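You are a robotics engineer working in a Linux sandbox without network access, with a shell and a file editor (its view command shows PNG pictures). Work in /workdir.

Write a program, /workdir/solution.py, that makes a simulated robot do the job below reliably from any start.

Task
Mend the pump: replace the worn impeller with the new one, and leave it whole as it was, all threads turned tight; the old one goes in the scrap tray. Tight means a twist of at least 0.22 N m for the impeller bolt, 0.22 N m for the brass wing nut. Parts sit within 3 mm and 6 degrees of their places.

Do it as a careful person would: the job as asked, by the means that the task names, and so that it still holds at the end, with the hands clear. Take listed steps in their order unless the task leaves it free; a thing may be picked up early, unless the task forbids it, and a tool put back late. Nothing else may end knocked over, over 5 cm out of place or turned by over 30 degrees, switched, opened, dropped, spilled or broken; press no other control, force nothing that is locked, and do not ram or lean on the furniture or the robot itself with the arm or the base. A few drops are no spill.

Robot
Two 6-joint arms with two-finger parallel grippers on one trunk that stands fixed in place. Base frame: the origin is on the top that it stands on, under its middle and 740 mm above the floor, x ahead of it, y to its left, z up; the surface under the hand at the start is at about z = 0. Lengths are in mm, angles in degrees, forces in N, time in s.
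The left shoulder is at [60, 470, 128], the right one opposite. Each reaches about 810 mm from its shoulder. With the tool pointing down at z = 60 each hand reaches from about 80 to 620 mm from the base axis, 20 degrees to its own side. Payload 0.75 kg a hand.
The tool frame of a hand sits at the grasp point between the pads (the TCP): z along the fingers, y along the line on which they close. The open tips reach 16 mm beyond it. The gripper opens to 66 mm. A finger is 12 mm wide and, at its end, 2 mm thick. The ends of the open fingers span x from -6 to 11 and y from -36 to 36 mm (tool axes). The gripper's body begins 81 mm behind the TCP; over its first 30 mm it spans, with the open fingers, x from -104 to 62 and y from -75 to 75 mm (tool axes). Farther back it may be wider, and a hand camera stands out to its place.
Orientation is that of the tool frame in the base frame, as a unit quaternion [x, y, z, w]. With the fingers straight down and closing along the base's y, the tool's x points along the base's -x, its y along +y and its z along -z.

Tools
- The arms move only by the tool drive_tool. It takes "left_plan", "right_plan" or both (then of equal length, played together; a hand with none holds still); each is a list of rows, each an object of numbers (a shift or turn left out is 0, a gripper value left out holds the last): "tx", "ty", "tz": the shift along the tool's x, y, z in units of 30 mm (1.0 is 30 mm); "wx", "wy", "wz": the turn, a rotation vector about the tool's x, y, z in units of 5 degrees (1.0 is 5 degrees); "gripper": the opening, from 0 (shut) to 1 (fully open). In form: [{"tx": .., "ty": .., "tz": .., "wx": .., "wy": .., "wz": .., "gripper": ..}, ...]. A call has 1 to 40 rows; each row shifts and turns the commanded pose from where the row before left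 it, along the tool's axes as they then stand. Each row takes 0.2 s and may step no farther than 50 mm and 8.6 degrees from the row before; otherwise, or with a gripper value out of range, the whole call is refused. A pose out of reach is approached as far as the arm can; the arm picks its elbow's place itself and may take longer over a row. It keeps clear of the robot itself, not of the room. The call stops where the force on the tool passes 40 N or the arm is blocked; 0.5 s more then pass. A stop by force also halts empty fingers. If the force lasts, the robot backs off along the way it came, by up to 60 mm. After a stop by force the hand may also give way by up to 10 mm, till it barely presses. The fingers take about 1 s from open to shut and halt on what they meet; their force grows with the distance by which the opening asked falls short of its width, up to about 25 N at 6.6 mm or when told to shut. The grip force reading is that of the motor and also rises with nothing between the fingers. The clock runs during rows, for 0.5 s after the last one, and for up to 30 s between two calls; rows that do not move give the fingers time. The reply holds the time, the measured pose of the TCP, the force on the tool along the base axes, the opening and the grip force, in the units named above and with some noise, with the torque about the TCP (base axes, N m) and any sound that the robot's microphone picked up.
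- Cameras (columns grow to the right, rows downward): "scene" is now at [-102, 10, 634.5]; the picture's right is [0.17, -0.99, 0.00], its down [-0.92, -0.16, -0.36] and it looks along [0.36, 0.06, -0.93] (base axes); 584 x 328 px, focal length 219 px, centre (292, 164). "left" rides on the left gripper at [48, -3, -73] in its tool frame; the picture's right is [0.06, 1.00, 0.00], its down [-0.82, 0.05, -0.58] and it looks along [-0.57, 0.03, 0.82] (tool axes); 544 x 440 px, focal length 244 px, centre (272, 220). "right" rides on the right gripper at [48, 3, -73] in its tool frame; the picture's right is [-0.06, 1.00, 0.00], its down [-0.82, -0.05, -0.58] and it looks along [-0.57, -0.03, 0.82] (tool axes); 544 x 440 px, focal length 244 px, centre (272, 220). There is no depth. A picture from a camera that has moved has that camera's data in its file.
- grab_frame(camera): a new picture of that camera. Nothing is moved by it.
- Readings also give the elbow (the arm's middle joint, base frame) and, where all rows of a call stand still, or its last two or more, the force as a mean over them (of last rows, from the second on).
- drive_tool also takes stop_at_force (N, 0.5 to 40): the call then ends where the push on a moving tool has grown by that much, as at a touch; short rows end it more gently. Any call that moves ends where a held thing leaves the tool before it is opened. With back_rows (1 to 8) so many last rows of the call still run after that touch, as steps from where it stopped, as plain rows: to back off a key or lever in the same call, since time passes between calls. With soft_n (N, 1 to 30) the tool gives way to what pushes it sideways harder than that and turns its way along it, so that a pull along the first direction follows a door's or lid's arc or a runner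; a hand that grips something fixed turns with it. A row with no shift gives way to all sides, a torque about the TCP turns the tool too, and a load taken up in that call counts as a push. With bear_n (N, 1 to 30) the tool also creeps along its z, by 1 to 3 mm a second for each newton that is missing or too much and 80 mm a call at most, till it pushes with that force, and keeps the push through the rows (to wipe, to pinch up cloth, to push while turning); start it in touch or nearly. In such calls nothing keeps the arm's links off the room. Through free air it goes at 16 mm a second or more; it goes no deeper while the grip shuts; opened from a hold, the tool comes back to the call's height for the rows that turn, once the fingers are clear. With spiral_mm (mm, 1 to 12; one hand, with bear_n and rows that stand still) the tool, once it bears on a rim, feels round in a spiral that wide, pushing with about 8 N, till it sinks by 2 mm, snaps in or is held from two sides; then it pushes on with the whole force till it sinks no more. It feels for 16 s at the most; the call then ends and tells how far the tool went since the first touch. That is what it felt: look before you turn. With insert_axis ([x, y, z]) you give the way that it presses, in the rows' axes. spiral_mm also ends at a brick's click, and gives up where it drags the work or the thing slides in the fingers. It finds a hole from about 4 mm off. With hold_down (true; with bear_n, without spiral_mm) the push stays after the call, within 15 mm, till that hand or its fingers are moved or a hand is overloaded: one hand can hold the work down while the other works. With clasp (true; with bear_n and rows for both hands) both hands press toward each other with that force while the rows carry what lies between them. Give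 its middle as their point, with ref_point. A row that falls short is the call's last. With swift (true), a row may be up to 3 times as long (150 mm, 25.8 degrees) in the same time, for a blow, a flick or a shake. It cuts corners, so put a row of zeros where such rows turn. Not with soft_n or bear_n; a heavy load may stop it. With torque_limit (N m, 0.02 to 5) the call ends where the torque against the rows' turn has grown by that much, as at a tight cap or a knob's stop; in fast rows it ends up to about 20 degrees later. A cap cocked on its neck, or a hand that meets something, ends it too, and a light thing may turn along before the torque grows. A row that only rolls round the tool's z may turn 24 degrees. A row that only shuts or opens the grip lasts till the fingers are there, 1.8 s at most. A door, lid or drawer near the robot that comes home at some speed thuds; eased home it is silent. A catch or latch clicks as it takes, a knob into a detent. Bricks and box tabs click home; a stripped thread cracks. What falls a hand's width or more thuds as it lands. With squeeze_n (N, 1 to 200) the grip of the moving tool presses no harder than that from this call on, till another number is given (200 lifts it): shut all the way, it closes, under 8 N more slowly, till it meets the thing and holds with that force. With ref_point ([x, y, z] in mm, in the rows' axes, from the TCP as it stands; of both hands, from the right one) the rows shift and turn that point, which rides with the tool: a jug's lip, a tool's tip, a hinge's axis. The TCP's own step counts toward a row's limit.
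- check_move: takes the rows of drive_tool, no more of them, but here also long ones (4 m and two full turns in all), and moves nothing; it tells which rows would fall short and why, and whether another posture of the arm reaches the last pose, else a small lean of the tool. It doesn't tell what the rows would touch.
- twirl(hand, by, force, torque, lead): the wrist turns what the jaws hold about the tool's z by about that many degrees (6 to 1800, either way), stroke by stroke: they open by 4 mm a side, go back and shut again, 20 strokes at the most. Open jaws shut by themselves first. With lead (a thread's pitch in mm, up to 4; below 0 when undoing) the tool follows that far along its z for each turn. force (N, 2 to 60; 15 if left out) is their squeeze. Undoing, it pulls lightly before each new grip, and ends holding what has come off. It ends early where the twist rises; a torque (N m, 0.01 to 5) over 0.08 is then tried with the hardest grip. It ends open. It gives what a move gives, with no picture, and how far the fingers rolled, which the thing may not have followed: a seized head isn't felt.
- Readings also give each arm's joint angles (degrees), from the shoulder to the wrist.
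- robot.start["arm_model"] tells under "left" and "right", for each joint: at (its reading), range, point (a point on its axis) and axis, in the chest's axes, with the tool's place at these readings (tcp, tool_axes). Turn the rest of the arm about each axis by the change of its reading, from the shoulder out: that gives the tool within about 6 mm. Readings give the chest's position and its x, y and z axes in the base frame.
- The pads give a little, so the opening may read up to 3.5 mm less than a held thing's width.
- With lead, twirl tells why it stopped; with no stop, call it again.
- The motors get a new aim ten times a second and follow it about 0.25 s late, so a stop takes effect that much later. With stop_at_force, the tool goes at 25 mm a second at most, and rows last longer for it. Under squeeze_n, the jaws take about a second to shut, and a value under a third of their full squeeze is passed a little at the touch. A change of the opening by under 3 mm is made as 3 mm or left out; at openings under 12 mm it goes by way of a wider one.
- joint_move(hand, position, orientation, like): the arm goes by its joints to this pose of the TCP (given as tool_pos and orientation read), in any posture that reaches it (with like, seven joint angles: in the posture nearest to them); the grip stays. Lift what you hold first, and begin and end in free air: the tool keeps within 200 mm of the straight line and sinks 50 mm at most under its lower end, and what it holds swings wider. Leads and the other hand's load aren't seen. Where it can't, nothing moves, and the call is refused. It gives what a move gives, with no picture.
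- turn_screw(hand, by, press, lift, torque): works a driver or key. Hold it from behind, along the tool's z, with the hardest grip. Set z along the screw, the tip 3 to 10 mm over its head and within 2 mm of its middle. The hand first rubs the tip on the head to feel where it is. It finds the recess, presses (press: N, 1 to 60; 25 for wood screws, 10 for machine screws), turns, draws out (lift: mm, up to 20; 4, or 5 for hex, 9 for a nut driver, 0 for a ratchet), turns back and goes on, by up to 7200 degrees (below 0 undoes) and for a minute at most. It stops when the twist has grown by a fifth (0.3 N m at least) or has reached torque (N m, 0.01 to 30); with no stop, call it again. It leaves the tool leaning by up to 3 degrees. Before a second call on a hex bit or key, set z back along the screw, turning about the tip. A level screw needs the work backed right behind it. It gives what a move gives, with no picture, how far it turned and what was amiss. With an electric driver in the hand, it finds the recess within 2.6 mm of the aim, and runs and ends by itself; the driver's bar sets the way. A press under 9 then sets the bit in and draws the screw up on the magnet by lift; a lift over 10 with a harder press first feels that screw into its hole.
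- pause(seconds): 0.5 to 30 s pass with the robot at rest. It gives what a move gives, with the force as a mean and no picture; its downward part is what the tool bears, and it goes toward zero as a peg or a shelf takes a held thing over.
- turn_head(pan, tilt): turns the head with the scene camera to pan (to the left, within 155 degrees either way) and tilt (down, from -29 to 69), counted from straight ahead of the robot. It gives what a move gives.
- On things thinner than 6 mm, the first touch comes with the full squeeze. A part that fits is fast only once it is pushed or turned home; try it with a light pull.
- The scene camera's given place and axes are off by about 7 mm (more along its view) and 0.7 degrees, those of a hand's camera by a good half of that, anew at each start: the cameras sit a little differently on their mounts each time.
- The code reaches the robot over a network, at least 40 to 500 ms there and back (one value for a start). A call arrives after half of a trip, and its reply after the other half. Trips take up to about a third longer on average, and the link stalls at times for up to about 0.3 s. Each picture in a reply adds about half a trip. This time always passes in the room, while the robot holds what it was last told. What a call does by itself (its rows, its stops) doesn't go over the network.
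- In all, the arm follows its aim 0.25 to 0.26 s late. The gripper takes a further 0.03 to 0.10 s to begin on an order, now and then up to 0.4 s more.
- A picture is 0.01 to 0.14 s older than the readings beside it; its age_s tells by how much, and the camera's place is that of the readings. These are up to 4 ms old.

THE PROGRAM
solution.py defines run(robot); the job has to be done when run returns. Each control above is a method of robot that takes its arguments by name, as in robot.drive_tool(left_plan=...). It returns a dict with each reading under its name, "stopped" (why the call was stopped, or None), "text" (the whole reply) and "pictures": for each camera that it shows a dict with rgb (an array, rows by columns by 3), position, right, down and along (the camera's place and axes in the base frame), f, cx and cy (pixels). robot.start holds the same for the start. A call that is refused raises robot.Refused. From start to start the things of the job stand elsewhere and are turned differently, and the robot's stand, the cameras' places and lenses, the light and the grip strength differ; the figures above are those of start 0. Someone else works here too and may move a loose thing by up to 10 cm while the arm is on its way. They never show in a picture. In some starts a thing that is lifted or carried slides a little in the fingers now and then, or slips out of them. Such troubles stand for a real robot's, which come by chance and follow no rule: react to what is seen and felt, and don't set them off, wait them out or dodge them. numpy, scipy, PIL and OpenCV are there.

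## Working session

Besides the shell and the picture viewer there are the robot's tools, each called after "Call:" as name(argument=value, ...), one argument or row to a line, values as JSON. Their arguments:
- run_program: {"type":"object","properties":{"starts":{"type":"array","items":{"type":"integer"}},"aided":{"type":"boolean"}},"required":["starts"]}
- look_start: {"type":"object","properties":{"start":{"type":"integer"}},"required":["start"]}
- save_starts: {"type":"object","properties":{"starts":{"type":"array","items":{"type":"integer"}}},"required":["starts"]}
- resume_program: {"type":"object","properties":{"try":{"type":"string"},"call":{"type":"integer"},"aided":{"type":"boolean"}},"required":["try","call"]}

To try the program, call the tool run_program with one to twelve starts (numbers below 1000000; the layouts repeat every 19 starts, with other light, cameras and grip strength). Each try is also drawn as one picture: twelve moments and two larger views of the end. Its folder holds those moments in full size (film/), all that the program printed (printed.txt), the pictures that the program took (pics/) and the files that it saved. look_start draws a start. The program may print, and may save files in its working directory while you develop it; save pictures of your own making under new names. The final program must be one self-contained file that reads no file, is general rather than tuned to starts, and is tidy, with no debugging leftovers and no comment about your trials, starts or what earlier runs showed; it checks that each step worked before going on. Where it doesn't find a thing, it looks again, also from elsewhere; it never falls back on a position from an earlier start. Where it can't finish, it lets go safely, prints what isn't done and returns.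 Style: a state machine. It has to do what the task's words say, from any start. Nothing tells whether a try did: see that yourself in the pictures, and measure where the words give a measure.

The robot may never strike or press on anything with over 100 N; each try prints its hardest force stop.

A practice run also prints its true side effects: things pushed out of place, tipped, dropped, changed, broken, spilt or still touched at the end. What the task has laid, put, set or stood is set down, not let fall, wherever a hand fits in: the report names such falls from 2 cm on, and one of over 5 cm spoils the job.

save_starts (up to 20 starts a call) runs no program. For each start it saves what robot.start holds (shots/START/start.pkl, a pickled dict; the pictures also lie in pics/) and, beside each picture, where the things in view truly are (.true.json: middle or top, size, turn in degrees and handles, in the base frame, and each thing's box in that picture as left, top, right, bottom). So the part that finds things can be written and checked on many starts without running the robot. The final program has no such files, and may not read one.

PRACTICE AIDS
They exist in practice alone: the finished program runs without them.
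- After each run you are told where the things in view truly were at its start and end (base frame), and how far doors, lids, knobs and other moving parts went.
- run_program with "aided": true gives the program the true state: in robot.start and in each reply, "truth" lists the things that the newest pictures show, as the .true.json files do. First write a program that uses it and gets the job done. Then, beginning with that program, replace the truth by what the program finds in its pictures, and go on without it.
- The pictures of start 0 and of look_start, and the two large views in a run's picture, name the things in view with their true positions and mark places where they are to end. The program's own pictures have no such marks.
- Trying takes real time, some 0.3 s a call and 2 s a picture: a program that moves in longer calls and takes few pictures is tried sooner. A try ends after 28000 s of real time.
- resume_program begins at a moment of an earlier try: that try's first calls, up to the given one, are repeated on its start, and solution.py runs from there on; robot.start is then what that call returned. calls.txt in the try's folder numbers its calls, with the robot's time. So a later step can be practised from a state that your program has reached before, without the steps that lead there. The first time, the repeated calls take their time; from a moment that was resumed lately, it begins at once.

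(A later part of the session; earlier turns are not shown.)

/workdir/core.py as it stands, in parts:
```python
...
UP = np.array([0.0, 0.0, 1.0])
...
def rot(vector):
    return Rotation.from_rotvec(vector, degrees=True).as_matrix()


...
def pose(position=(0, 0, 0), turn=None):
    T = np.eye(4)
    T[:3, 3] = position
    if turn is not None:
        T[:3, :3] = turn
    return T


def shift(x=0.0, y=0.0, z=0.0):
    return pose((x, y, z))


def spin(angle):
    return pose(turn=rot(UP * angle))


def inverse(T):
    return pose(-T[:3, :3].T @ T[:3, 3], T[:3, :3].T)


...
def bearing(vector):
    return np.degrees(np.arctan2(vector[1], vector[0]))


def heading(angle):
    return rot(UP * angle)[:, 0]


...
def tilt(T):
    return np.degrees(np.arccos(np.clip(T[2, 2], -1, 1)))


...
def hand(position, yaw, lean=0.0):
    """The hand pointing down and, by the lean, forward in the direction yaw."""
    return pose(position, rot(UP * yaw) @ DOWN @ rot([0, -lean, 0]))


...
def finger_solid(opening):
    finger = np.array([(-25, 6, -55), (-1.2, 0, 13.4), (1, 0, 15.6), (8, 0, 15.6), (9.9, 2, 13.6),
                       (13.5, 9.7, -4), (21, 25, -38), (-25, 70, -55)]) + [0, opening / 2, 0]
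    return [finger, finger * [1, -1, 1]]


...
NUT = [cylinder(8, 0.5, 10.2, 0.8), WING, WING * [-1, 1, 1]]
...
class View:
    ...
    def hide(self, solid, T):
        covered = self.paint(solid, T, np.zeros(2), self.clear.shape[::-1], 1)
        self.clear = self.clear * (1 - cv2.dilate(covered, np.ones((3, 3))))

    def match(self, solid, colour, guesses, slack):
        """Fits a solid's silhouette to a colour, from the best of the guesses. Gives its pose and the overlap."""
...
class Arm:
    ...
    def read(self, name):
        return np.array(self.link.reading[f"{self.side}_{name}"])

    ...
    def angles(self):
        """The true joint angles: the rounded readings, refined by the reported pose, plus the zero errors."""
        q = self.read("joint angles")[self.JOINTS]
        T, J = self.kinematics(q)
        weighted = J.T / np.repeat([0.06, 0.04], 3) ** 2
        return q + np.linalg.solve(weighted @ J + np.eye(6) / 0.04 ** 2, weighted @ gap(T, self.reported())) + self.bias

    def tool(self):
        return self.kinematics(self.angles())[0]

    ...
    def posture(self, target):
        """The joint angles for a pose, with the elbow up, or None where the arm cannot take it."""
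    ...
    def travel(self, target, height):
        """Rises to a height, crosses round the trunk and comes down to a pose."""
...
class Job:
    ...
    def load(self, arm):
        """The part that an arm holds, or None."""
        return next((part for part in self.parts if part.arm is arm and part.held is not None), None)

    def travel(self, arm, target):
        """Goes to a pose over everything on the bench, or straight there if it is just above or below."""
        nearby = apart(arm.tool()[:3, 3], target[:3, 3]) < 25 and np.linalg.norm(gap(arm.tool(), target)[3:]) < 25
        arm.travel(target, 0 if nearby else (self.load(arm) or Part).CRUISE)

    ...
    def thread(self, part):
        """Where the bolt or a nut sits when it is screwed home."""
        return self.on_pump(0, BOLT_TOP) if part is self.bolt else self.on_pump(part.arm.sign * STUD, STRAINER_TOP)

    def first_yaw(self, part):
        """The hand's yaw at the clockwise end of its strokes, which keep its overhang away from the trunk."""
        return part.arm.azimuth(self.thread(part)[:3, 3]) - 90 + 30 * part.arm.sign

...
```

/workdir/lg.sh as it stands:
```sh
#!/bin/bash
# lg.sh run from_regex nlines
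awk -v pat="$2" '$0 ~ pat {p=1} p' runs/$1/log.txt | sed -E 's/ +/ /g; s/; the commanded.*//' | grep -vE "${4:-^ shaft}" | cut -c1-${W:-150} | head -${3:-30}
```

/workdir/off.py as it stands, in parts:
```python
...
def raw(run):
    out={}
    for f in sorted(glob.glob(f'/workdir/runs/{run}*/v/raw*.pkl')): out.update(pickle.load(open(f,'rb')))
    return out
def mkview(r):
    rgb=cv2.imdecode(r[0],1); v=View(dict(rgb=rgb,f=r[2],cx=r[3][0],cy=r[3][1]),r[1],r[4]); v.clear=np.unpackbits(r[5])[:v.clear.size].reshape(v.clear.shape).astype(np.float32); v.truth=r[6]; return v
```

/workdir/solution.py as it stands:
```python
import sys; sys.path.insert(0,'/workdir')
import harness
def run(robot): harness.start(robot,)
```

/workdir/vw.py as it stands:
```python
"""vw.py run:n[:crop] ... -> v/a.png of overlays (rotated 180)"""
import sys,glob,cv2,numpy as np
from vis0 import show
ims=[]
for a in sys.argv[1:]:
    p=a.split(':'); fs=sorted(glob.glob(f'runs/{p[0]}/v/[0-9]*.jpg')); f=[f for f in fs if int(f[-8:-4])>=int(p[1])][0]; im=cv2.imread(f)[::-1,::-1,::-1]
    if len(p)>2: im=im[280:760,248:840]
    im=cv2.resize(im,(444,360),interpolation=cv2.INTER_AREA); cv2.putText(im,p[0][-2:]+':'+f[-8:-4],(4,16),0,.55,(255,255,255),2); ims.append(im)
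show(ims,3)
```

View /workdir/v/a.png

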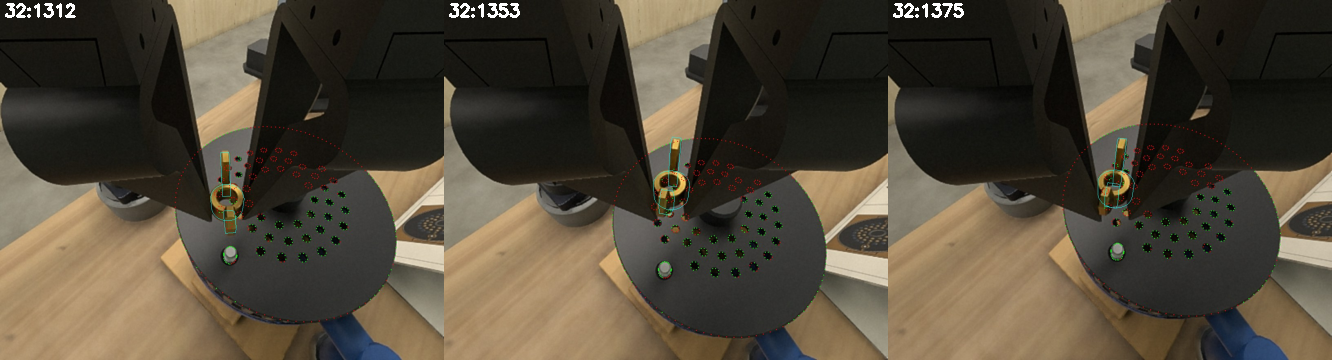

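```bash
cd /workdir && sed -n 60,196p src/b_view.py; cat off.py
```

```text
        """The fullest round patch of a colour at the height of centre: its middle, filled share and long axis."""
        size = span + radius
        grid = level_grid(centre[0] + np.array([-size, size]), centre[1] + np.array([-size, size]), centre[2], cell)
        mask = self.chart(colour, grid)
        ticks = np.arange(-1.5 * radius // cell, 1.5 * radius // cell + 2) * cell
        distance = np.hypot(*np.meshgrid(ticks, ticks)) / radius
        disc = (distance < 1) / np.sum(distance < 1)
        score = cv2.filter2D(mask, -1, disc - 0.5 * disc.max() * ((distance > 1.2) & (distance < 1.5)),
                             borderType=cv2.BORDER_CONSTANT)
        middle = grid.reshape(-1, 3)[np.argmax(score - (apart(grid, centre) > span))]
        for _ in range(3):
            weight = (mask * (apart(grid, middle) < 1.1 * radius)).ravel() + 1e-9
            middle = np.average(grid.reshape(-1, 3), 0, weight)
        axis = np.linalg.eigh(np.cov(grid.reshape(-1, 3).T, aweights=weight))[1][:, -1]
        return upright(middle, bearing(axis)), weight.sum() * cell ** 2 / (np.pi * radius ** 2)

    def paint(self, solid, T, corner, size, fine=4):
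        """A solid's silhouette in a window of the picture."""
        canvas = np.zeros((size[1] * fine, size[0] * fine), np.uint8)
        for piece in solid:
            uv = np.clip(((self.project(apply(T, piece)) - corner) * fine - 0.5) * 16, -1e6, 1e6)
            cv2.fillConvexPoly(canvas, cv2.convexHull(uv.round().astype(np.int32)), 255, cv2.LINE_8, 4)
        return cv2.resize(canvas, tuple(map(int, size)), interpolation=cv2.INTER_AREA).astype(np.float32) / 255

    def hide(self, solid, T):
        covered = self.paint(solid, T, np.zeros(2), self.clear.shape[::-1], 1)
        self.clear = self.clear * (1 - cv2.dilate(covered, np.ones((3, 3))))

    def match(self, solid, colour, guesses, slack):
        """Fits a solid's silhouette to a colour, from the best of the guesses. Gives its pose and the overlap."""
        uv = self.project(np.vstack([apply(T, np.vstack(solid)) for T in guesses]))
        limit = np.array(self.clear.shape[::-1])
        corner = np.clip(uv.min(0) - 14, 0, limit - 8).astype(int)
        size = np.clip(uv.max(0) + 14, corner + 8, limit).astype(int) - corner
        window = np.s_[corner[1]:corner[1] + size[1], corner[0]:corner[0] + size[0]]
        mask, clear = self.colour(colour)[window], self.clear[window]
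        rims = cv2.findContours((mask > 0.5).astype(np.uint8), cv2.RETR_EXTERNAL, cv2.CHAIN_APPROX_SIMPLE)[0]
        if len(solid) == 1:
            rims = [cv2.convexHull(rim) for rim in rims]
        mask = np.maximum(mask, cv2.erode(cv2.drawContours(np.zeros(mask.shape, np.uint8), rims, -1, 1, -1), None))

        def misfit(T, blur, fine=4):
            return cv2.GaussianBlur((self.paint(solid, T, corner, size, fine) - mask) * clear, (0, 0), blur).ravel()

        T = prior = min(guesses, key=lambda guess: np.sum(misfit(guess, 2, 1) ** 2))
        stiffness = np.diag(0.5 / np.asarray(slack, float) ** 2)
        for blur in (4, 4, 3, 2, 2, 1.2, 1.2, 1.2):
            J = np.array([(misfit(nudge(T, e), blur) - misfit(nudge(T, -e), blur)) / (2 * e.sum())
                          for e in np.diag([0.3, 0.3, 0.3, 1, 1, 1])])
            T = nudge(T, np.linalg.solve(J @ J.T + stiffness, stiffness @ gap(T, prior) - J @ misfit(T, blur)))
        drawn = self.paint(solid, T, corner, size)
        nearby = clear * cv2.dilate(drawn, np.ones((13, 13)))
        self.matched = (solid, T)  # DEV
        return T, np.sum(np.minimum(drawn, mask) * clear) / max(np.sum(np.maximum(drawn, mask) * nearby), 30)

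    def trace(self, outline, T):
        """The outline's points in space and in the picture, and their outward normals there."""
        points = apply(T, outline[:, :3])
        uv = self.project(points)
        along, out = (self.project(points + 0.05 * outline[:, k:k + 3] @ T[:3, :3].T) - uv for k in (3, 6))
        normal = along[:, ::-1] * [1, -1] / (np.linalg.norm(along, axis=1, keepdims=True) + 1e-12)
        return points, uv, normal * np.where((normal * out).sum(1) < 0, -1, 1)[:, None]

    def facing(self, outline, T):
        """The outline of a round thing, turned about its axis so that its x points at the camera."""
        turn = rot(UP * bearing(apply(inverse(T), self.camera[:3, 3])))
        return np.hstack([(outline[:, :9].reshape(-1, 3) @ turn.T).reshape(-1, 9), outline[:, 9:]])

    def edges(self, uv, normal, polarity, reach):
        """How far along each normal the likeliest edge lies, and whether there is one."""
        s = np.arange(-reach - 1, reach + 1.01, 0.5)
        values = self.sample(self.log, uv[:, None] + normal[:, None] * s[:, None])
        step, s = values[:, 2:] - values[:, :-2], s[1:-1]
        strength = np.where(polarity[:, None] != 0, polarity[:, None] * step.mean(2), np.sqrt((step ** 2).mean(2)))
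        inner = strength[:, 1:-1]
        peak = (inner >= strength[:, 2:]) & (inner > strength[:, :-2])
        k = np.argmax(peak * inner * np.exp(-0.5 * (s[1:-1] / reach) ** 2), 1) + 1
        i = np.arange(len(uv))
        a, b, c = strength[i, k - 1], strength[i, k], strength[i, k + 1]
        return s[k] + 0.25 * (a - c) / np.minimum(a - 2 * b + c, -1e-6), peak[i, k - 1] & (b > 0.03)

    def edge_rating(self, outline):
        """A function that tells how well an outline lies on edges, for a pose and many shifts of it."""
        smooth = cv2.GaussianBlur(self.log, (0, 0), 1.0)
        slopes = [cv2.Sobel(smooth, cv2.CV_32F, *d) / 8 * self.clear[..., None] for d in ((1, 0), (0, 1))]

        def rate(T, shifts):
            points, _, normal = self.trace(outline, T)
            uv = self.project(points + shifts)
            rise = sum(self.sample(slope, uv) * normal[:, k:k + 1] for k, slope in enumerate(slopes))
            rise = np.where(outline[:, 9] != 0, rise.mean(2) * outline[:, 9], np.sqrt((rise ** 2).mean(2)))
            return np.clip(rise, -0.1, 0.1).mean(1)

        return rate

    def hole_rating(self, holes):
        """A function that tells how well a pattern of holes lies on small dark spots."""
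        dark = cv2.morphologyEx(self.light, cv2.MORPH_BLACKHAT, np.ones((15, 15)))
        dark = cv2.GaussianBlur(np.minimum(dark, 0.6) * self.clear, (0, 0), 1.5)
        return lambda T, shifts: self.sample(dark, self.project(apply(T, holes) + shifts)).mean(1)

    def measure(self, outline, T, reach):
        """For each point of an outline: its shift per unit of motion, its way to an edge, if it is found and seen."""
        points, uv, normal = self.trace(outline, T)
        offset, found = self.edges(uv, normal, outline[:, 9], reach)
        motions = [np.tile(e, (len(uv), 1)) for e in np.eye(3)]
        motions += [np.radians(np.cross(e, points - T[:3, 3])) for e in np.eye(3)]
        J = np.array([((self.project(points + 0.01 * m) - uv) * normal).sum(1) * 100 for m in motions]).T
        return J, offset, found, self.sample(self.clear, uv) > 0.99


def search(ratings, guesses, span, step):
    """Slides each guessed pose over a grid of level shifts; gives the one that is rated best."""
    grid = level_grid((-span, span + 0.01), (-span, span + 0.01), 0, step).reshape(-1, 1, 3)
    scores = np.array([sum(rate(T, grid) for rate in ratings) for T in guesses])
    guess, cell = np.unravel_index(scores.argmax(), scores.shape)
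    return pose(grid[cell, 0]) @ guesses[guess]


def fit(sights, T, slack, reaches=(4, 3, 2, 2, 1.5, 1.5), bloom=0.001):
    """Draws a thing's outline onto the edges in each (view, outline). Gives its pose and the share that matches.

    Blur may make the thing look thinner or thicker by about `bloom` pixels."""
    prior, stiffness, step = T, np.diag(0.5 / np.r_[slack, bloom] ** 2), np.zeros(7)
    for reach in reaches:
        J, offset, found, seen = map(np.concatenate, zip(*[view.measure(edge, T, reach) for view, edge in sights]))
        J, step[:6] = np.c_[J, np.ones(len(J))], 0
        for _ in range(6):
            weight = found * seen / (1 + ((offset - J @ step) * 4 / reach) ** 2) ** 2
            step = np.linalg.solve(J.T @ (J * weight[:, None]) + stiffness,
                                   J.T @ (weight * offset) + stiffness @ np.r_[gap(T, prior), 0])
        T = nudge(T, step[:6])
    fit.bloom = step[6]  # DEV
    matched = found & seen & (abs(offset - J @ step) < 0.7)
    k = 0  # DEV
    for view, edge in sights: view.__dict__.setdefault('fits', []).append((edge, T, matched[k:k + len(edge)])); k += len(edge)  # DEV
    return T, matched.sum() / max(seen.sum(), 0.25 * len(seen))
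import pickle,numpy as np
from core import *
np.set_printoptions(precision=1,suppress=True,linewidth=200)
class Fake:
    def __init__(s,n): s.start=pickle.load(open(f'/workdir/shots/{n}/start.pkl','rb'))
def arms(n=14):
    l=Link(Fake(n)); return Arm(l,'left'),Arm(l,'right')
import glob,cv2
def raw(run):
    out={}
    for f in sorted(glob.glob(f'/workdir/runs/{run}*/v/raw*.pkl')): out.update(pickle.load(open(f,'rb')))
    return out
def mkview(r):
    rgb=cv2.imdecode(r[0],1); v=View(dict(rgb=rgb,f=r[2],cx=r[3][0],cy=r[3][1]),r[1],r[4]); v.clear=np.unpackbits(r[5])[:v.clear.size].reshape(v.clear.shape).astype(np.float32); v.truth=r[6]; return v
```

```bash
cd /workdir && cat mk.sh; cat dev_harness.py 2>/dev/null | head -80 || ls *.py | tr '\n' ' '; sed -n 1,58p src/b_view.py
```

```text
#!/bin/bash
# mk.sh [python kwargs for harness.start]
cd /workdir; cat src/[a-e]_*.py > core.py
cat > solution.py <<F
import sys; sys.path.insert(0,'/workdir')
import harness
def run(robot): harness.start(robot,$1)
F
python3 -c "import core"


# ---------------------------------------------------------------- pictures


def camera_pose(picture):
    u, _, vt = np.linalg.svd(np.array([picture["right"], picture["down"], picture["along"]], float).T)
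    return pose(picture["position"], u @ vt)


def level_grid(x_range, y_range, z, cell):
    x, y = np.meshgrid(np.arange(*x_range, cell), np.arange(*y_range, cell), indexing="ij")
    return np.dstack([x, y, np.full(x.shape, float(z))])


class View:
    """A picture with its camera's pose. Colours are judged against that of the wooden bench."""

    def __init__(self, picture, camera, wood=None):
        self.rgb = picture["rgb"]  # DEV
        self.camera = camera
        self.focal = picture["f"]
        self.centre = np.array([picture["cx"], picture["cy"]])
        self.log = cv2.GaussianBlur(np.log(picture["rgb"].astype(np.float32) + 12), (0, 0), 0.7)
        self.clear = np.pad(np.ones(np.array(self.log.shape[:2]) - 6, np.float32), 3)
        tint = np.dstack([self.log.mean(2), self.log[..., 0] - self.log[..., 1], self.log[..., 1] - self.log[..., 2]])
        if wood is None:
            bench = self.sample(tint, self.project(level_grid((0, 400), (-350, 350), 0, 8))).reshape(-1, 3)
            wood = np.median(bench[bench[:, 2] >= np.median(bench[:, 2]) - 0.1], 0)
        self.wood = wood
        self.light, self.red, self.yellow = np.moveaxis(tint - wood, 2, 0)

    def colour(self, name):
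        """How far each pixel has the named colour, from 0 to 1."""
        margin = {"brass": lambda: np.minimum(self.yellow - 0.22, 0.35 - self.red),
                  "yellow": lambda: self.yellow - 0.7,
                  "red": lambda: np.minimum(self.red - 0.6, 0.1 - self.yellow),
                  "rust": lambda: np.minimum(self.red - 0.2, 0.6 - self.red + np.minimum(self.yellow + 0.05, 0)),
                  "grey": lambda: np.minimum(-0.12 - self.light, 0.18 - np.hypot(self.red + 0.17, self.yellow + 0.27)),
                  "steel": lambda: 0.2 - np.hypot(self.red + 0.17, self.yellow + 0.27),
                  "paper": lambda: np.minimum(self.light - 0.05, -0.08 - self.red),
                  "wood": lambda: 0.14 - np.hypot(1.4 * self.red, self.yellow)}[name]()
        return np.clip(0.5 + margin / 0.15, 0, 1).astype(np.float32)

    def project(self, points):
        p = apply(inverse(self.camera), points)
        return self.centre + self.focal * p[..., :2] / np.maximum(p[..., 2:], 1)

    @staticmethod
    def sample(image, pixels):
        uv = (pixels.reshape(-1, pixels.shape[-2], 2) - 0.5).astype(np.float32)
        values = cv2.remap(image, uv, None, cv2.INTER_LINEAR, borderMode=cv2.BORDER_REPLICATE)
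        return values.reshape(pixels.shape[:-1] + image.shape[2:])

    def chart(self, colour, grid):
        """A colour's mask laid out on a level grid."""
        return self.sample(self.colour(colour) * self.clear, self.project(grid))
```

```bash
cd /workdir && export OMP_NUM_THREADS=1 && cat harness.py | head -90
```

```text
"""dev harness: logs, checkpoints, annotated views"""
import sys, os, pickle, traceback, numpy as np, cv2
import core
np.set_printoptions(precision=2, suppress=True, linewidth=220)
def start(robot, resume=None, until=None, patch=None, truth=False, state=None):
    LOG=open('log.txt','w'); TR=open('trace.txt','w'); views=[]; J=[None]
    def note(*a): print(*[round(float(x),2) if isinstance(x,(float,np.floating)) else x for x in a],file=LOG,flush=True)
    core.note=note
    call0=core.Link.call
    def call(self,name,**k):
        r=call0(self,name,**k); self.calls=getattr(self,'calls',0)+1
        if name=='drive_tool':
            s='left' if 'left_plan' in k else 'right'; rows=k[s+'_plan']; ask=np.sum([[w.get(n,0)*30 for n in ('tx','ty','tz')] for w in rows],0); g=lambda n:' '.join(f'{x:.1f}' for x in np.ravel(r[s+'_'+n]))
            print(self.calls,s[0],len(rows),'ask',' '.join(f'{x:.1f}' for x in core.Rotation.from_quat(r[s+'_orientation']).apply(ask)),'p',g('tool_pos'),'F',g('contact_force'),'M',' '.join(f'{x:.2f}' for x in r[s+'_ft_torque']),'o',g('opening'),g('grip_force'),'q',g('joint angles'),[l[:120] for l in r['text'].split('\n') if 'reach' in l or 'short' in l] or '',file=TR,flush=True)
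        for l in r['text'].split('\n'):
            if 'sound' in l or 'heard' in l or 'microphone' in l: note('   SOUND',l[:150])
        return r
    core.Link.call=call
    init0=core.View.__init__
    def init(self,*a,**k):
        init0(self,*a,**k)
        if J[0] is not None: self.n=J[0].link.calls; self.truth=J[0].link.reading.get('truth'); views.append(self)
    core.View.__init__=init
    def flush():
        os.makedirs('v',exist_ok=True)
        for v in views:
            if not hasattr(v,'fits') and not hasattr(v,'matched'): continue
            im=cv2.resize(v.rgb,None,fx=2,fy=2,interpolation=cv2.INTER_CUBIC).copy()
            last={}
            for o,T,ok in getattr(v,'fits',[]): last[len(o)]=(o,T,ok)
            for o,T,ok in last.values():
                for u,k in zip(v.trace(o,T)[1],ok):
                    if abs(u).max()<5000: cv2.circle(im,(int(u[0]*2),int(u[1]*2)),1,(0,255,0) if k else (255,0,0),-1)
            if hasattr(v,'matched'):
                for P in v.matched[0]: cv2.polylines(im,[cv2.convexHull((v.project(core.apply(v.matched[1],P))*2).clip(-5000,5000).astype(np.int32))],True,(0,255,255),1)
            cv2.imwrite(f'v/{v.n:04d}.jpg',im[...,::-1],[1,88])
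        pickle.dump({v.n:(cv2.imencode('.png',v.rgb)[1],v.camera,v.focal,v.centre,v.wood,np.packbits(v.clear>.5),v.truth) for v in views},open(f'v/raw{J[0].link.calls:04d}.pkl','wb'))
        views.clear()
    class Stop(Exception): pass
    def checkpoint(self,st):
        flush(); l=self.link; r,l.robot=l.robot,None; rd=l.reading; l.reading={k:v for k,v in rd.items() if k!='pictures'}
        pickle.dump((self,st.__name__),open(f'cp{l.calls:04d}_{st.__name__}.pkl','wb')); l.robot,l.reading=r,rd
        note('==',st.__name__,'call',l.calls,'t',rd['t'])
        if until and (st.__name__ in until.split() or until=='next') and l.calls>first: raise Stop()
    core.Job.checkpoint=checkpoint
    def tr(self,part):
        if not truth: return ''
        r=self.link.call('grab_frame',camera=part.arm.side if part is not self.bolt or self.key.held is None else 'right')
        nm=part.name.split()[-1]; ts=[t for t in r.get('truth',[]) if t['name'].endswith(nm) and 'centre' in t]
        ts.sort(key=lambda t:core.apart(t['centre'],part.pose[:3,3]))
        return [(t['centre'],t['yaw'],t['tilt']) for t in ts[:1]]
    core.Job.truth=tr
    if resume:
        import glob
        c=[pickle.load(open(glob.glob('/workdir/runs/'+r+'*.pkl')[0],'rb')) for r in resume.split()]
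        job,name=min(c,key=lambda x:abs(x[0].link.reading['t']-robot.start['t'])); job.link.robot=robot; job.link.reading.update(robot.start)
    else:
        job=core.Job(robot); name='look_over_bench'; job.link.calls=0
    J[0]=job; first=job.link.calls
    try:
        if patch: patch(job,note)
        if state!='none': job.run(getattr(job,state or name))
    except Stop: pass
    except Exception: traceback.print_exc(limit=-4,file=sys.stdout)
    flush(); note('end call',job.link.calls,'t',job.link.reading['t'])
```

```bash
cd /workdir && export OMP_NUM_THREADS=1 && ./mk.sh "" && cat > t1.py <<'E'
from off import *
import core
core.note=lambda *a:None
R=raw('067_start232')
job=pickle.load(open('runs/067_start232/cp1340_start_nut.pkl','rb'))[0]
arm=job.right; held0=job.nuts[1].held
print('held',held0[:3,3])
for n in (1312,1353,1375):
    v=mkview(R[n]); tool=v.camera@inverse(arm.mount)
    # clear has the nut hidden: rebuild
    v.clear=np.pad(np.ones(np.array(v.log.shape[:2])-6,np.float32),3); v.hide(finger_solid(14.6),tool)
    out=[]
    for dx in (-9,-6,-3,0,3,6,9):
      for ty in (-30,-15,0,15,30):
        G=[tool@shift(dx,0,dz)@pose(held0[:3,3])@pose(turn=rot([0,ty,0]))@pose(turn=held0[:3,:3])@spin(y) for dz in range(-12,13,3) for y in (-15,0,15)]
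        T,o=v.match(NUT,'brass',G,[2,2,3,8,8,30])
        h=inverse(tool)@T
        out.append((round(float(o),3),*np.round(h[:3,3]-held0[:3,3],1).tolist(),round(float(tilt(T)))))
    print(n,sorted(out)[::-1][:6])
E
time python3 t1.py
```

```text
held [ 1.6 -0.5 16.2]
1312 [(0.95, -0.4, -0.2, 1.0, 5), (0.949, -0.3, -0.3, 0.8, 5), (0.948, -0.7, -0.2, 1.4, 4), (0.947, -0.4, -0.3, 0.9, 5), (0.946, -0.0, -0.2, 0.3, 4), (0.936, 0.2, -0.3, -0.2, 2)]
1353 [(0.874, -7.5, 0.9, -1.4, 1), (0.874, -7.7, 0.9, -1.2, 1), (0.873, -7.8, 0.8, -1.0, 1), (0.873, -9.2, 0.8, 0.4, 3), (0.873, -9.3, 0.8, 0.5, 3), (0.873, -9.4, 0.8, 0.6, 3)]
1375 [(0.877, -9.9, 0.9, 0.4, 3), (0.877, -10.0, 0.8, 0.5, 3), (0.877, -10.8, 0.7, 1.3, 3), (0.877, -10.9, 0.6, 1.5, 3), (0.876, -9.3, 1.0, -0.3, 2), (0.876, -9.6, 0.9, 0.1, 2)]
real	0m8.382s
user	0m8.091s
sys	0m0.152s
```

```bash
cd /workdir && cat > t2.py <<'E'
import glob,re,numpy as np
rows=[];tot={}
for f in sorted(glob.glob('runs/0[5-6]*_start*/log.txt')):
    L=open(f).read().split('\n'); st=''
    for i,l in enumerate(L):
        if l.startswith('=='): st=l.split()[1]
        m=re.match(r'\s*see (.*?) \[(.*?)\] (-?\d+) ([\d.]+) d \[(.*?)\] ([\d.]+)',l)
        if m and st in('start_nut','start_bolt','park_nut') and ('nut' in m[1] or 'bolt' in m[1]):
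            p=np.array(m[2].split(),float); d=np.array(m[5].split(),float)
            if p[2]>(20 if st=='park_nut' else 150):
                tot[st]=tot.get(st,0)+1
                if np.linalg.norm(d)>1.8 or float(m[4])>5: 
                    nxt=[x for x in L[i:i+9] if x.startswith('TROUBLE')]
                    print(f[5:-8],st,d,m[4],m[6],nxt[0][17:60] if nxt else '')
print(tot)
E
python3 t2.py
```

```text
051_start0 park_nut [1.08 1.01 1.94] 1.0 1.38 
051_start0 park_nut [-1.77 -0.08  2.11] 2.3 1.35 
051_start1 park_nut [0.63 0.42 2.05] 1.5 1.37 
051_start1 park_nut [-1.37 -0.09  1.85] 2.5 1.32 
051_start13 park_nut [-2.1   0.14  2.64] 0.6 1.33 
051_start15 park_nut [ 0.87 -0.55  2.24] 3.4 1.34 
051_start15 park_nut [-1.23  0.96  2.53] 1.3 1.3 
051_start16 park_nut [-1.24 -0.14  1.97] 0.4 1.34 
051_start8 park_nut [0.13 1.05 1.58] 1.2 1.37 
051_start8 park_nut [-1.14  0.26  2.08] 1.6 1.34 
052_start0 park_nut [-1.56 -0.68  1.47] 1.5 1.35 
052_start0 start_bolt [ 0.97  1.12 -1.74] 1.1 1.32 
052_start0 start_nut [ 0.98  1.44 -1.87] 1.7 1.32 rs have missed the left wing nut
052_start1 park_nut [1.23 0.56 2.43] 1.8 1.33 
052_start1 park_nut [-1.21 -0.6   2.02] 1.4 1.34 
052_start1 start_bolt [ 1.74  2.43 -0.92] 1.0 1.32 
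052_start11 park_nut [0.78 0.31 1.89] 0.7 1.38 
052_start11 park_nut [-1.41  0.11  1.17] 1.9 1.33 
052_start12 park_nut [0.18 0.99 2.01] 1.2 1.37 
052_start13 park_nut [0.47 0.92 1.7 ] 3.0 1.33 
052_start13 park_nut [-2.45 -0.11  0.61] 1.7 1.35 
052_start15 park_nut [0.94 0.16 1.57] 0.4 1.34 
052_start15 park_nut [-0.85  0.3   2.32] 0.1 1.33 
052_start16 park_nut [-1.31 -0.13  1.84] 1.3 1.34 
052_start2 park_nut [0.58 0.7  1.77] 1.3 1.37 
052_start2 park_nut [-1.55  0.07  2.19] 0.4 1.34 
052_start3 park_nut [-1.98  0.29  2.64] 2.1 1.33 
052_start3 start_bolt [-1.14 -1.26 -1.41] 1.2 1.3 
052_start3 start_nut [ 0.3   1.61 -1.89] 2.6 1.29 
052_start3 start_nut [-0.49  1.33 -2.25] 2.0 1.29 
052_start4 park_nut [-0.18  0.8   1.73] 1.3 1.37 
052_start8 park_nut [-1.45 -0.47  2.13] 2.1 1.35 
052_start9 park_nut [ 0.16 -1.65  0.98] 0.5 1.34 
052_start9 start_bolt [-0.08 -0.83 -1.93] 2.7 1.29 
052_start9 start_nut [ 0.57  1.13 -1.69] 1.4 1.33 
054_start20 start_bolt [ 0.14 -0.04 -3.65] 0.5 1.33 
054_start31 park_nut [-0.22  0.32  1.28] 6.0 1.31 
054_start34 park_nut [-0.21  0.04 -4.03] 0.5 1.32 
055_start19 park_nut [ 0.08 -0.28  1.41] 5.2 1.31 
055_start25 start_bolt [ 0.06  0.08 -3.3 ] 1.6 1.35 
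055_start32 park_nut [-0.2  -0.05 -4.67] 0.9 1.32 
055_start32 start_bolt [ 0.06 -0.1  -2.2 ] 0.4 1.31 
058_start44 park_nut [ 0.04  0.04 -3.54] 1.9 1.31 
058_start44 start_bolt [ 0.1  -0.01 -2.41] 1.1 1.36 
058_start50 start_bolt [ 0.01 -0.09 -2.37] 1.8 1.36 
062_start59 start_bolt [ 0.   -0.06 -3.93] 1.0 1.35 
062_start70 start_nut [-0.07 -0.05 -0.92] 5.9 1.15 the right wing nut has missed its thread')
062_start73 start_bolt [ 0.04 -0.02 -3.92] 1.4 1.36 
062_start73 start_nut [-0.04 -0.01 -2.48] 0.9 1.14 
063_start108 park_nut [-0.04  0.15 -4.06] 1.8 1.31 
063_start108 start_bolt [-0.   -0.04 -2.94] 1.3 1.37 
063_start86 start_bolt [ 0.07  0.06 -3.46] 0.2 1.33 
063_start88 start_bolt [ 0.04 -0.14 -2.95] 1.9 1.34 
063_start89 park_nut [-0.05  0.13 -1.84] 2.3 1.32 
063_start89 start_bolt [ 0.09  0.15 -4.4 ] 0.6 1.31 
063_start94 park_nut [-0.02  0.09 -3.17] 1.7 1.33 
066_start208 start_bolt [-0.01  0.   -2.57] 1.9 1.51 
066_start219 start_bolt [-0.07  0.05 -2.46] 2.0 1.52 
067_start230 start_bolt [ 0.23  0.06 -2.59] 0.2 1.41 
067_start231 park_nut [-0.19 -0.32  1.79] 4.7 1.28 
067_start232 start_nut [-0.38 -0.11 10.26] 7.7 1.19 the right wing nut stops 9 mm above its pla
067_start232 start_nut [-0.24  0.05  0.15] 13.8 1.18 the right wing nut stops 10 mm above its pl
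{'park_nut': 204, 'start_bolt': 75, 'start_nut': 137}
```

```bash
cd /workdir && awk '$1>=1328 && $1<=1342' runs/067_start232/trace.txt | cut -c1-170; echo; awk '$1>=1186 && $1<=1197' runs/067_start232/trace.txt | cut -c1-170; grep -l "missed its thread" runs/0[5-6]*/log.txt
```

```text
1328 r 1 ask 0.1 0.1 -1.0 p 189.1 -8.3 168.6 F 3.9 16.0 4.4 M -0.35 0.02 -0.02 o 14.9 31.1 q 75.0 24.5 0.0 67.0 -1.6 88.3 -60.0 
1329 r 1 ask 0.1 0.0 -1.0 p 189.2 -8.1 168.1 F 3.9 13.9 3.1 M -0.38 0.05 0.00 o 14.9 30.6 q 75.0 24.5 0.0 67.1 -1.6 88.1 -60.0 
1330 r 1 ask 0.0 -0.1 -1.0 p 188.7 -8.5 165.4 F 3.6 17.3 4.4 M -0.38 0.08 0.00 o 13.7 31.2 q 75.1 24.5 0.0 67.7 -1.6 87.7 -60.0 
1331 r 1 ask 0.3 0.1 -1.0 p 188.7 -8.6 165.5 F 2.5 7.6 -0.2 M -0.10 0.02 -0.02 o 13.7 30.4 q 75.0 24.5 0.0 67.7 -1.6 87.6 -60.0 
1332 r 1 ask 0.3 0.2 -1.0 p 189.2 -8.6 165.6 F 1.1 4.6 -0.7 M -0.36 0.10 -0.05 o 13.7 30.9 q 75.0 24.4 0.0 67.7 -1.6 87.6 -60.0 
1333 r 1 ask 0.0 0.2 -1.0 p 189.4 -8.6 165.6 F 0.2 0.7 -0.7 M -0.34 0.10 0.04 o 13.7 30.5 q 75.0 24.4 0.0 67.7 -1.6 87.5 -60.0 
1334 r 1 ask -0.1 0.1 -1.0 p 189.5 -8.1 165.8 F -0.1 2.2 -0.9 M -0.37 0.09 -0.01 o 13.7 31.3 q 75.0 24.4 0.0 67.7 -1.6 87.4 -60.0 
1335 r 1 ask -0.2 -0.2 -1.0 p 189.7 -7.5 165.3 F 3.1 15.2 7.6 M -0.40 0.07 -0.01 o 13.7 31.3 q 75.0 24.4 0.0 67.8 -1.6 87.2 -60.0 
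1336 r 9 ask 0.0 0.0 0.0 p 190.2 -7.6 165.0 F 0.6 2.6 -1.0 M 0.10 0.01 0.03 o 13.4 31.0 q 75.0 24.2 0.0 68.2 -1.6 86.6 119.3 
1337 r 1 ask -0.1 0.0 3.0 p 190.0 -8.6 166.7 F -1.7 -7.7 -5.9 M 0.32 0.00 0.08 o 13.4 30.5 q 75.0 24.2 0.0 67.9 -1.6 87.3 119.6 
1338 r 1 ask 0.0 0.7 3.0 p 189.7 -8.6 169.4 F -2.2 -8.1 -6.9 M 0.35 -0.01 0.03 o 13.4 30.9 q 75.0 24.2 0.0 67.4 -1.6 87.8 119.6 
1339 r 1 ask 0.2 0.7 3.0 p 189.9 -7.9 174.1 F -3.0 -9.7 -6.8 M 0.35 -0.03 0.01 o 13.4 31.1 q 75.0 24.2 0.0 66.5 -1.6 88.5 119.6 
1340 r 1 ask 0.1 0.2 3.0 p 190.1 -7.2 177.7 F -1.8 -10.4 -6.3 M 0.32 0.01 0.04 o 13.4 30.8 q 75.0 24.2 0.0 65.8 -1.6 89.1 119.6 
1341 l 4 ask 9.1 1.2 -11.7 p 233.5 454.5 316.6 F 0.7 0.7 6.8 M -0.02 0.34 0.01 o 52.1 0.0 q 6.5 -31.0 0.0 101.4 -1.3 111.0 6.3 
1342 r 1 ask -0.1 0.0 3.0 p 190.1 -7.4 181.9 F -2.3 -11.1 -6.2 M 0.35 -0.05 0.03 o 13.4 31.1 q 75.0 24.2 0.0 65.0 -1.7 89.8 119.6 

1186 l 1 ask -0.3 -0.3 -1.0 p 192.8 114.3 166.7 F 2.7 -4.2 4.1 M 0.34 0.10 -0.03 o 14.9 30.9 q 70.0 5.3 0.0 95.2 -1.0 80.2 119.9 
1187 l 1 ask -0.1 -0.5 -1.0 p 192.8 114.2 166.4 F 3.1 -3.0 5.7 M 0.37 0.16 -0.01 o 14.9 31.5 q 70.0 5.3 0.0 95.2 -1.0 80.1 120.0 
1188 l 1 ask -0.1 -0.4 -1.0 p 192.8 113.5 166.4 F -0.3 -1.4 2.9 M 0.37 0.12 -0.01 o 14.9 30.9 q 70.1 5.3 0.0 95.2 -1.0 79.9 120.0 
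1189 l 1 ask -0.1 0.0 -1.0 p 193.0 113.5 165.7 F 2.2 -4.3 6.4 M 0.33 0.17 -0.01 o 14.9 31.2 q 70.1 5.4 0.0 95.3 -1.0 79.8 120.0 
1190 l 1 ask -0.2 0.1 -1.0 p 193.0 113.7 164.4 F 3.3 -3.2 12.6 M 0.41 0.24 0.02 o 14.9 30.5 q 70.1 5.4 0.0 95.5 -1.1 79.6 120.2 
1191 l 1 ask -0.2 -0.1 -1.0 p 193.0 113.7 164.4 F 2.1 -2.4 12.9 M 0.44 0.24 -0.02 o 14.9 31.1 q 70.1 5.4 0.0 95.5 -1.1 79.6 120.2 
1192 l 1 ask -0.2 -0.1 -1.0 p 193.0 113.7 164.4 F 2.6 -2.7 15.4 M 0.47 0.27 0.03 o 14.9 31.1 q 70.1 5.4 0.0 95.6 -1.1 79.5 120.2 
1193 l 10 ask 0.0 0.0 0.0 p 192.8 113.4 163.7 F 1.2 1.3 6.2 M 0.15 0.23 0.08 o 14.9 31.8 q 70.2 5.4 0.0 95.7 -1.2 79.3 -59.4 
1194 l 1 ask -0.1 -0.1 3.0 p 192.8 113.4 163.7 F -0.1 4.9 -3.7 M -0.44 0.04 0.08 o 14.9 30.7 q 70.2 5.4 0.0 95.7 -1.3 79.4 -59.9 
1195 l 1 ask -0.1 -0.1 3.0 p 192.8 113.4 163.7 F -1.0 8.6 -9.4 M -0.54 -0.09 0.03 o 14.9 31.5 q 70.2 5.5 0.0 95.6 -1.3 79.5 -59.9 
1196 l 1 ask -0.1 -0.1 3.0 p 192.8 113.4 163.8 F 0.3 7.2 -13.7 M -0.59 -0.14 0.02 o 14.9 30.7 q 70.3 5.7 0.0 95.2 -1.3 79.9 -59.9 
1197 l 1 ask -0.0 -0.2 3.0 p 192.8 113.3 163.9 F -0.3 6.6 -18.3 M -0.60 -0.17 -0.01 o 14.9 30.6 q 70.3 5.9 0.0 94.9 -1.4 80.4 -59.9 
runs/062_start70/log.txt
runs/067_start232/log.txt
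```

```bash
cd /workdir && cat > t2.py <<'E'
import glob,re,numpy as np
S=[];N=[]
for f in sorted(glob.glob('runs/06[2-7]*_start*/log.txt')):
    L=open(f).read().split('\n'); st=''; first=False; seat=None; lifted=False
    for i,l in enumerate(L):
        if l.startswith('=='): st=l.split()[1]; first=True; ng=0
        if 'glide' in l: ng+=1
        m=re.match(r'\s*see (.*?) \[(.*?)\] (-?\d+) ([\d.]+) d \[(.*?)\] ([\d.]+)',l)
        if not m: continue
        p=np.array(m[2].split(),float)
        if st=='lift_strainer': seat=int(m[3])
        k=i
        while k+1<len(L) and not L[k+1].startswith('=='): k+=1
        g=sum('glide' in x for x in L[i:k+1])
        if st=='seat_strainer' and first and p[2]>160 and seat is not None: first=False; S.append((f[5:-8],(int(m[3])-seat+90)%180-90,float(m[4]),g))
        if st=='seat_new_impeller' and first and p[2]>125: first=False; N.append((f[5:-8],float(m[4]),g))
print(len(S),[s for s in S if abs(s[1])>1 or s[2]>2.5 or s[3]>1]); print(np.percentile([s[2] for s in S],[50,90]))
print(len(N),[s for s in N if s[1]>2.8 or s[2]>1]); print(np.percentile([s[1] for s in N],[50,90]))
E
python3 t2.py; ./lg.sh 067_start225 "== start_nut" 14
```

```text
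46 [('062_start70', -3, 0.9, 7), ('063_start108', 2, 0.6, 7), ('066_start212', -2, 0.6, 1), ('067_start226', -7, 1.5, 10), ('067_start230', 2, 2.0, 1)]
[1.1  1.55]
49 [('062_start61', 0.5, 7), ('063_start79', 1.3, 10), ('063_start79', 1.2, 10), ('063_start79', 1.8, 5), ('063_start84', 1.9, 5), ('063_start94', 2.2, 5), ('065_start79', 1.1, 2), ('066_start215', 0.2, 5), ('066_start216', 0.5, 7), ('066_start221', 1.1, 5), ('067_start220', 0.5, 3), ('067_start232', 0.9, 3)]
[0.8  1.72]
== start_nut call 1073 t 1367.6
 best -8.76 89
 see left wing nut [ 26.32 151.19 -1.74] 89 0.0 d [-0.46 -0.14 -1.09] 1.12
 see left wing nut [ 26.56 151.89 -3.11] 89 0.0 d [ 0.24 0.7 -1.38] 1.07
 glide 12 5.6 15.7 [[-0.4, -0.2, -0.5, -0.5, -0.5], [-0.6, -0.3, 0.2, 0.3, 0.2], [5.3, 4.0, 2.8, 2.4, 2.4]]
 see left wing nut [ 26.44 151.27 -2.12] 88 0.1 d [-0.12 -0.62 1. ] 1.26
 glide 8 9.0 8.8 [[-2.3, -1.8, -0.8, -0.3, -0.4], [0.1, 0.4, 0.2, 0.4, 0.4], [-11.0, -8.7, -5.4, -3.2, 0.1]]
TROUBLE Trouble("a place is out of the left arm's reach")
== start_nut call 1101 t 1409.3
 glide 11 8.5 9.6 [[0.0, 0.7, -0.4, -0.6, -0.6], [0.8, 0.8, 0.9, 0.1, 0.1], [-11.6, -8.4, -5.1, -2.4, 1.0]]
 see strainer [192.62 1.6 141.74] 91 0.4 d [-0.43 1.04 0.01] 2.34
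 see left wing nut [203.29 73.72 182.79] -131 1.5 d [-0.08 0.08 1.12] 1.31
 stud [-0.61 -0.01 -0. ] 0.71 0.06
 glide 21 5.1 10.7 [[0.1, 0.0, -0.4, -0.4, -0.4], [0.2, 0.4, 0.1, 0.2, 0.2], [1.7, 0.7, -0.9, -1.0, -1.0]]
```

```bash
cd /workdir && export OMP_NUM_THREADS=1 && cat > t1.py <<'E'
from off import *
import core
core.note=lambda *a:None
job=pickle.load(open('runs/067_start225/cp1101_start_nut.pkl','rb'))[0]
arm=job.left; nut=job.nuts[0]; print(arm.limits, arm.angles())
yaw=job.first_yaw(nut)+180
target=hand(job.thread(nut)[:3,3]+UP*(nut.GRIP_HEIGHT+44)+14*heading(yaw),yaw)
def mv(*ts,**k):
    for T in ts: print(T[:3,3],round(bearing(-T[:3,0])),arm.posture(T))
arm.move=mv
job.travel(arm,target)
E
python3 t1.py
```

```text
[[-175.  175.]
 [-104.   70.]
 [   2.  178.]
 [-175.  175.]
 [-105.  126.]
 [-175.  175.]] [  96.1    5.5  123.6   -0.6   51.4 -174.9]
[ 27.3 152.7 215. ] 89 [  96.1   -7.2  100.7   -0.5   87.  -175.2]
[ 95.3 158.5 215. ] 89 None
[202.  73. 215.] 48 [ 70.3  12.2  76.6   0.   91.2 118.3]
[202.   73.  205.5] 48 [ 70.3  12.2  78.4   0.   89.3 118.3]
```

```bash
cd /workdir && sed -n 14,135p src/a_geometry.py | grep -v '^$' | cut -c1-130; grep -n "NUT\|STUD" src/a_geometry.py
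```

```text
DOWN = np.diag([-1.0, 1.0, -1.0])
class Trouble(Exception):
    """A step did not work out."""
FAILURES = (Trouble, ValueError, cv2.error)     # the last two come of fits to useless pictures
def note(*a): pass  # DEV
def require(condition, complaint):
    if not condition:
        raise Trouble(complaint)
# ---------------------------------------------------------------- geometry
def rot(vector):
    return Rotation.from_rotvec(vector, degrees=True).as_matrix()
def rotvec(matrix):
    return Rotation.from_matrix(matrix).as_rotvec(degrees=True)
def pose(position=(0, 0, 0), turn=None):
    T = np.eye(4)
    T[:3, 3] = position
    if turn is not None:
        T[:3, :3] = turn
    return T
def shift(x=0.0, y=0.0, z=0.0):
    return pose((x, y, z))
def spin(angle):
    return pose(turn=rot(UP * angle))
def inverse(T):
    return pose(-T[:3, :3].T @ T[:3, 3], T[:3, :3].T)
def apply(T, points):
    return np.asarray(points, float) @ T[:3, :3].T + T[:3, 3]
def gap(A, B):
    """Shift and rotation vector, in the outer axes, that take pose A to pose B."""
    return np.r_[B[:3, 3] - A[:3, 3], rotvec(B[:3, :3] @ A[:3, :3].T)]
def nudge(T, step):
    return pose(T[:3, 3] + step[:3], rot(step[3:]) @ T[:3, :3])
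def wrap(angle, period=360.0):
    return (angle + period / 2) % period - period / 2
def bearing(vector):
    return np.degrees(np.arctan2(vector[1], vector[0]))
def heading(angle):
    return rot(UP * angle)[:, 0]
def apart(a, b):
    """The level distance between places."""
    return np.linalg.norm(np.asarray(a)[..., :2] - np.asarray(b)[..., :2], axis=-1)
def tilt(T):
    return np.degrees(np.arccos(np.clip(T[2, 2], -1, 1)))
def upright(position, yaw):
    return pose(position) @ spin(yaw)
def levelled(T):
    return upright(T[:3, 3], bearing(T[:3, 0]))
def at_height(T, z):
    return shift(z=z - T[2, 3]) @ T
def hand(position, yaw, lean=0.0):
    """The hand pointing down and, by the lean, forward in the direction yaw."""
    return pose(position, rot(UP * yaw) @ DOWN @ rot([0, -lean, 0]))
def as_rows(step):
    """A step in the tool's axes, as rows for drive_tool that are short enough."""
    turn = rotvec(step[:3, :3])
    count = int(max(np.linalg.norm(step[:3, 3]) / 48, np.linalg.norm(turn) / 8.4)) + 1
    parts = [rot(-turn * k / count) @ step[:3, 3] / count for k in range(count)]
    names = ("tx", "ty", "tz", "wx", "wy", "wz")
    return [dict(zip(names, map(float, np.r_[part / 30, turn / count / 5]))) for part in parts]
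# ---------------------------------------------------------------- shapes
# An outline is an array of edge points: place, tangent, outward direction and polarity
# (+1: brighter outside, -1: darker outside, 0: either). A solid is a list of convex point clouds.
def circle(radius, z, count, centre=(0, 0), polarity=0):
    a = (np.arange(count) + 0.5) * 2 * np.pi / count
    out = np.stack([np.cos(a), np.sin(a), np.zeros(count)], 1)
    return np.hstack([out * radius + [*centre, z], np.cross(UP, out), out, np.full((count, 1), polarity)])
def segment(a, b, count, out, polarity=0):
    a, b = np.array(a, float), np.array(b, float)
186:STUD_END = np.vstack([segment((0, s * 4.1, 0.5), (0, s * 4.1, 8), 8, (0, s, 0), -1) for s in (1, -1)]
191:NUT = [cylinder(8, 0.5, 10.2, 0.8), WING, WING * [-1, 1, 1]]
202:STUD_TOP = 153.0
203:STUD = 62.0             # from the pump's axis
```

```bash
cd /workdir && grep -n "TROUBLE\|thud" runs/058_start53/log.txt | cut -c1-140 | head; ./lg.sh 058_start53 "thud" 24; ls runs/058_start53/*.pkl | tail -12 | xargs -n1 basename | tr '\n' ' '
```

```text
201:TROUBLE Trouble('stopped in row 1 (left hand): the force on the tool passed its limit at 40 N (the readings are from after the stop); th
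326:   SOUND heard: thud
328:TROUBLE Trouble('stopped in row 1 (left hand): the held thing left the tool; the commanded pose is now the measured one')
335:TROUBLE Trouble('the left wing nut is not where it was expected')
342:TROUBLE Trouble('the left wing nut is not where it was expected')
349:TROUBLE Trouble('the left wing nut is not where it was expected')
356:TROUBLE Trouble('the left wing nut is not where it was expected')
363:TROUBLE Trouble('the left wing nut is not where it was expected')
370:TROUBLE Trouble('the left wing nut is not where it was expected')
 SOUND heard: thud
 STOP stopped in row 1 (left hand): the held thing left the tool
TROUBLE Trouble('stopped in row 1 (left hand): the held thing left the tool
== start_nut call 1186 t 1537.3
 spot left wing nut [227.43 196.61 12. ] 0.38
 best -5.09 -131
 see left wing nut [226.09 201.24 -0.86] 53 0.1 d [-1.34 4.64 -0.86] 0.76
 spot left wing nut [229.33 201.04 12. ] 0.36
 see left wing nut [228.47 203.48 0.72] 27 0.1 d [-0.86 2.44 0.72] 0.78
TROUBLE Trouble('the left wing nut is not where it was expected')
== start_nut call 1197 t 1557.8
 spot left wing nut [227.58 196.65 12. ] 0.38
 best -5.08 -131
 see left wing nut [225.74 201.12 -1.08] 54 0.1 d [-1.84 4.47 -1.08] 0.76
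 spot left wing nut [228.85 201.03 12. ] 0.36
 see left wing nut [228.83 203.38 0.27] 27 0.1 d [-0.02 2.35 0.27] 0.78
TROUBLE Trouble('the left wing nut is not where it was expected')
== start_nut call 1207 t 1578.7
 spot left wing nut [227.67 196.72 12. ] 0.38
 best -5.04 -131
 see left wing nut [226.58 201.43 -0.54] 54 0.1 d [-1.09 4.7 -0.54] 0.76
 spot left wing nut [229.33 201.07 12. ] 0.36
 see left wing nut [229.55 203.38 -0.09] 26 0.1 d [ 0.22 2.31 -0.09] 0.78
TROUBLE Trouble('the left wing nut is not where it was expected')
cp0881_tighten_bolt.pkl cp0956_tighten_bolt.pkl cp1024_return_key.pkl cp1079_seat_strainer.pkl cp1138_start_nut.pkl cp1186_start_nut.pkl cp1197_start_nut.pkl cp1207_start_nut.pkl cp1217_start_nut.pkl cp1227_start_nut.pkl cp1237_start_nut.pkl cp1247_start_nut.pkl 
```

```bash
cd /workdir && export OMP_NUM_THREADS=1 && sed -n 160,205p src/a_geometry.py | cut -c1-130 | grep -n "WING\|NUT\|def cyl\|def box\|TOP\|POLE\|BOARD" ; python3 vw.py 058_start53:1190:c 058_start53:1190; cat runs/058_start53/printed.txt | tail -5
```

```text
31:WING = np.array([(x, y, z) for x, z in ((6, 1), (6, 8), (13.6, 21), (16, 21), (19.5, 20), (19.5, 15)) for y in (-2, 2)])
32:NUT = [cylinder(8, 0.5, 10.2, 0.8), WING, WING * [-1, 1, 1]]
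36:STRAINER_TOP = 142.0    # heights above the bench
37:HOUSING_TOP = 108.0
39:BOLT_TOP = 131.0
40:BLOCK_TOP = 34.0
43:STUD_TOP = 153.0
45:BOARD = (98.0, 82.0)    # how far the board under the pump reaches, along and across the studs
46:POLE = np.array([0.0, 0.0, 35.0, 700.0])    # the trunk: x, y, radius, top
start_nut: the left wing nut is not where it was expected
start_nut: the left wing nut is not where it was expected
start_nut: the left wing nut is not where it was expected
start_nut: the left wing nut is not where it was expected
Not done: tighten the left wing nut, tighten the right wing nut
```

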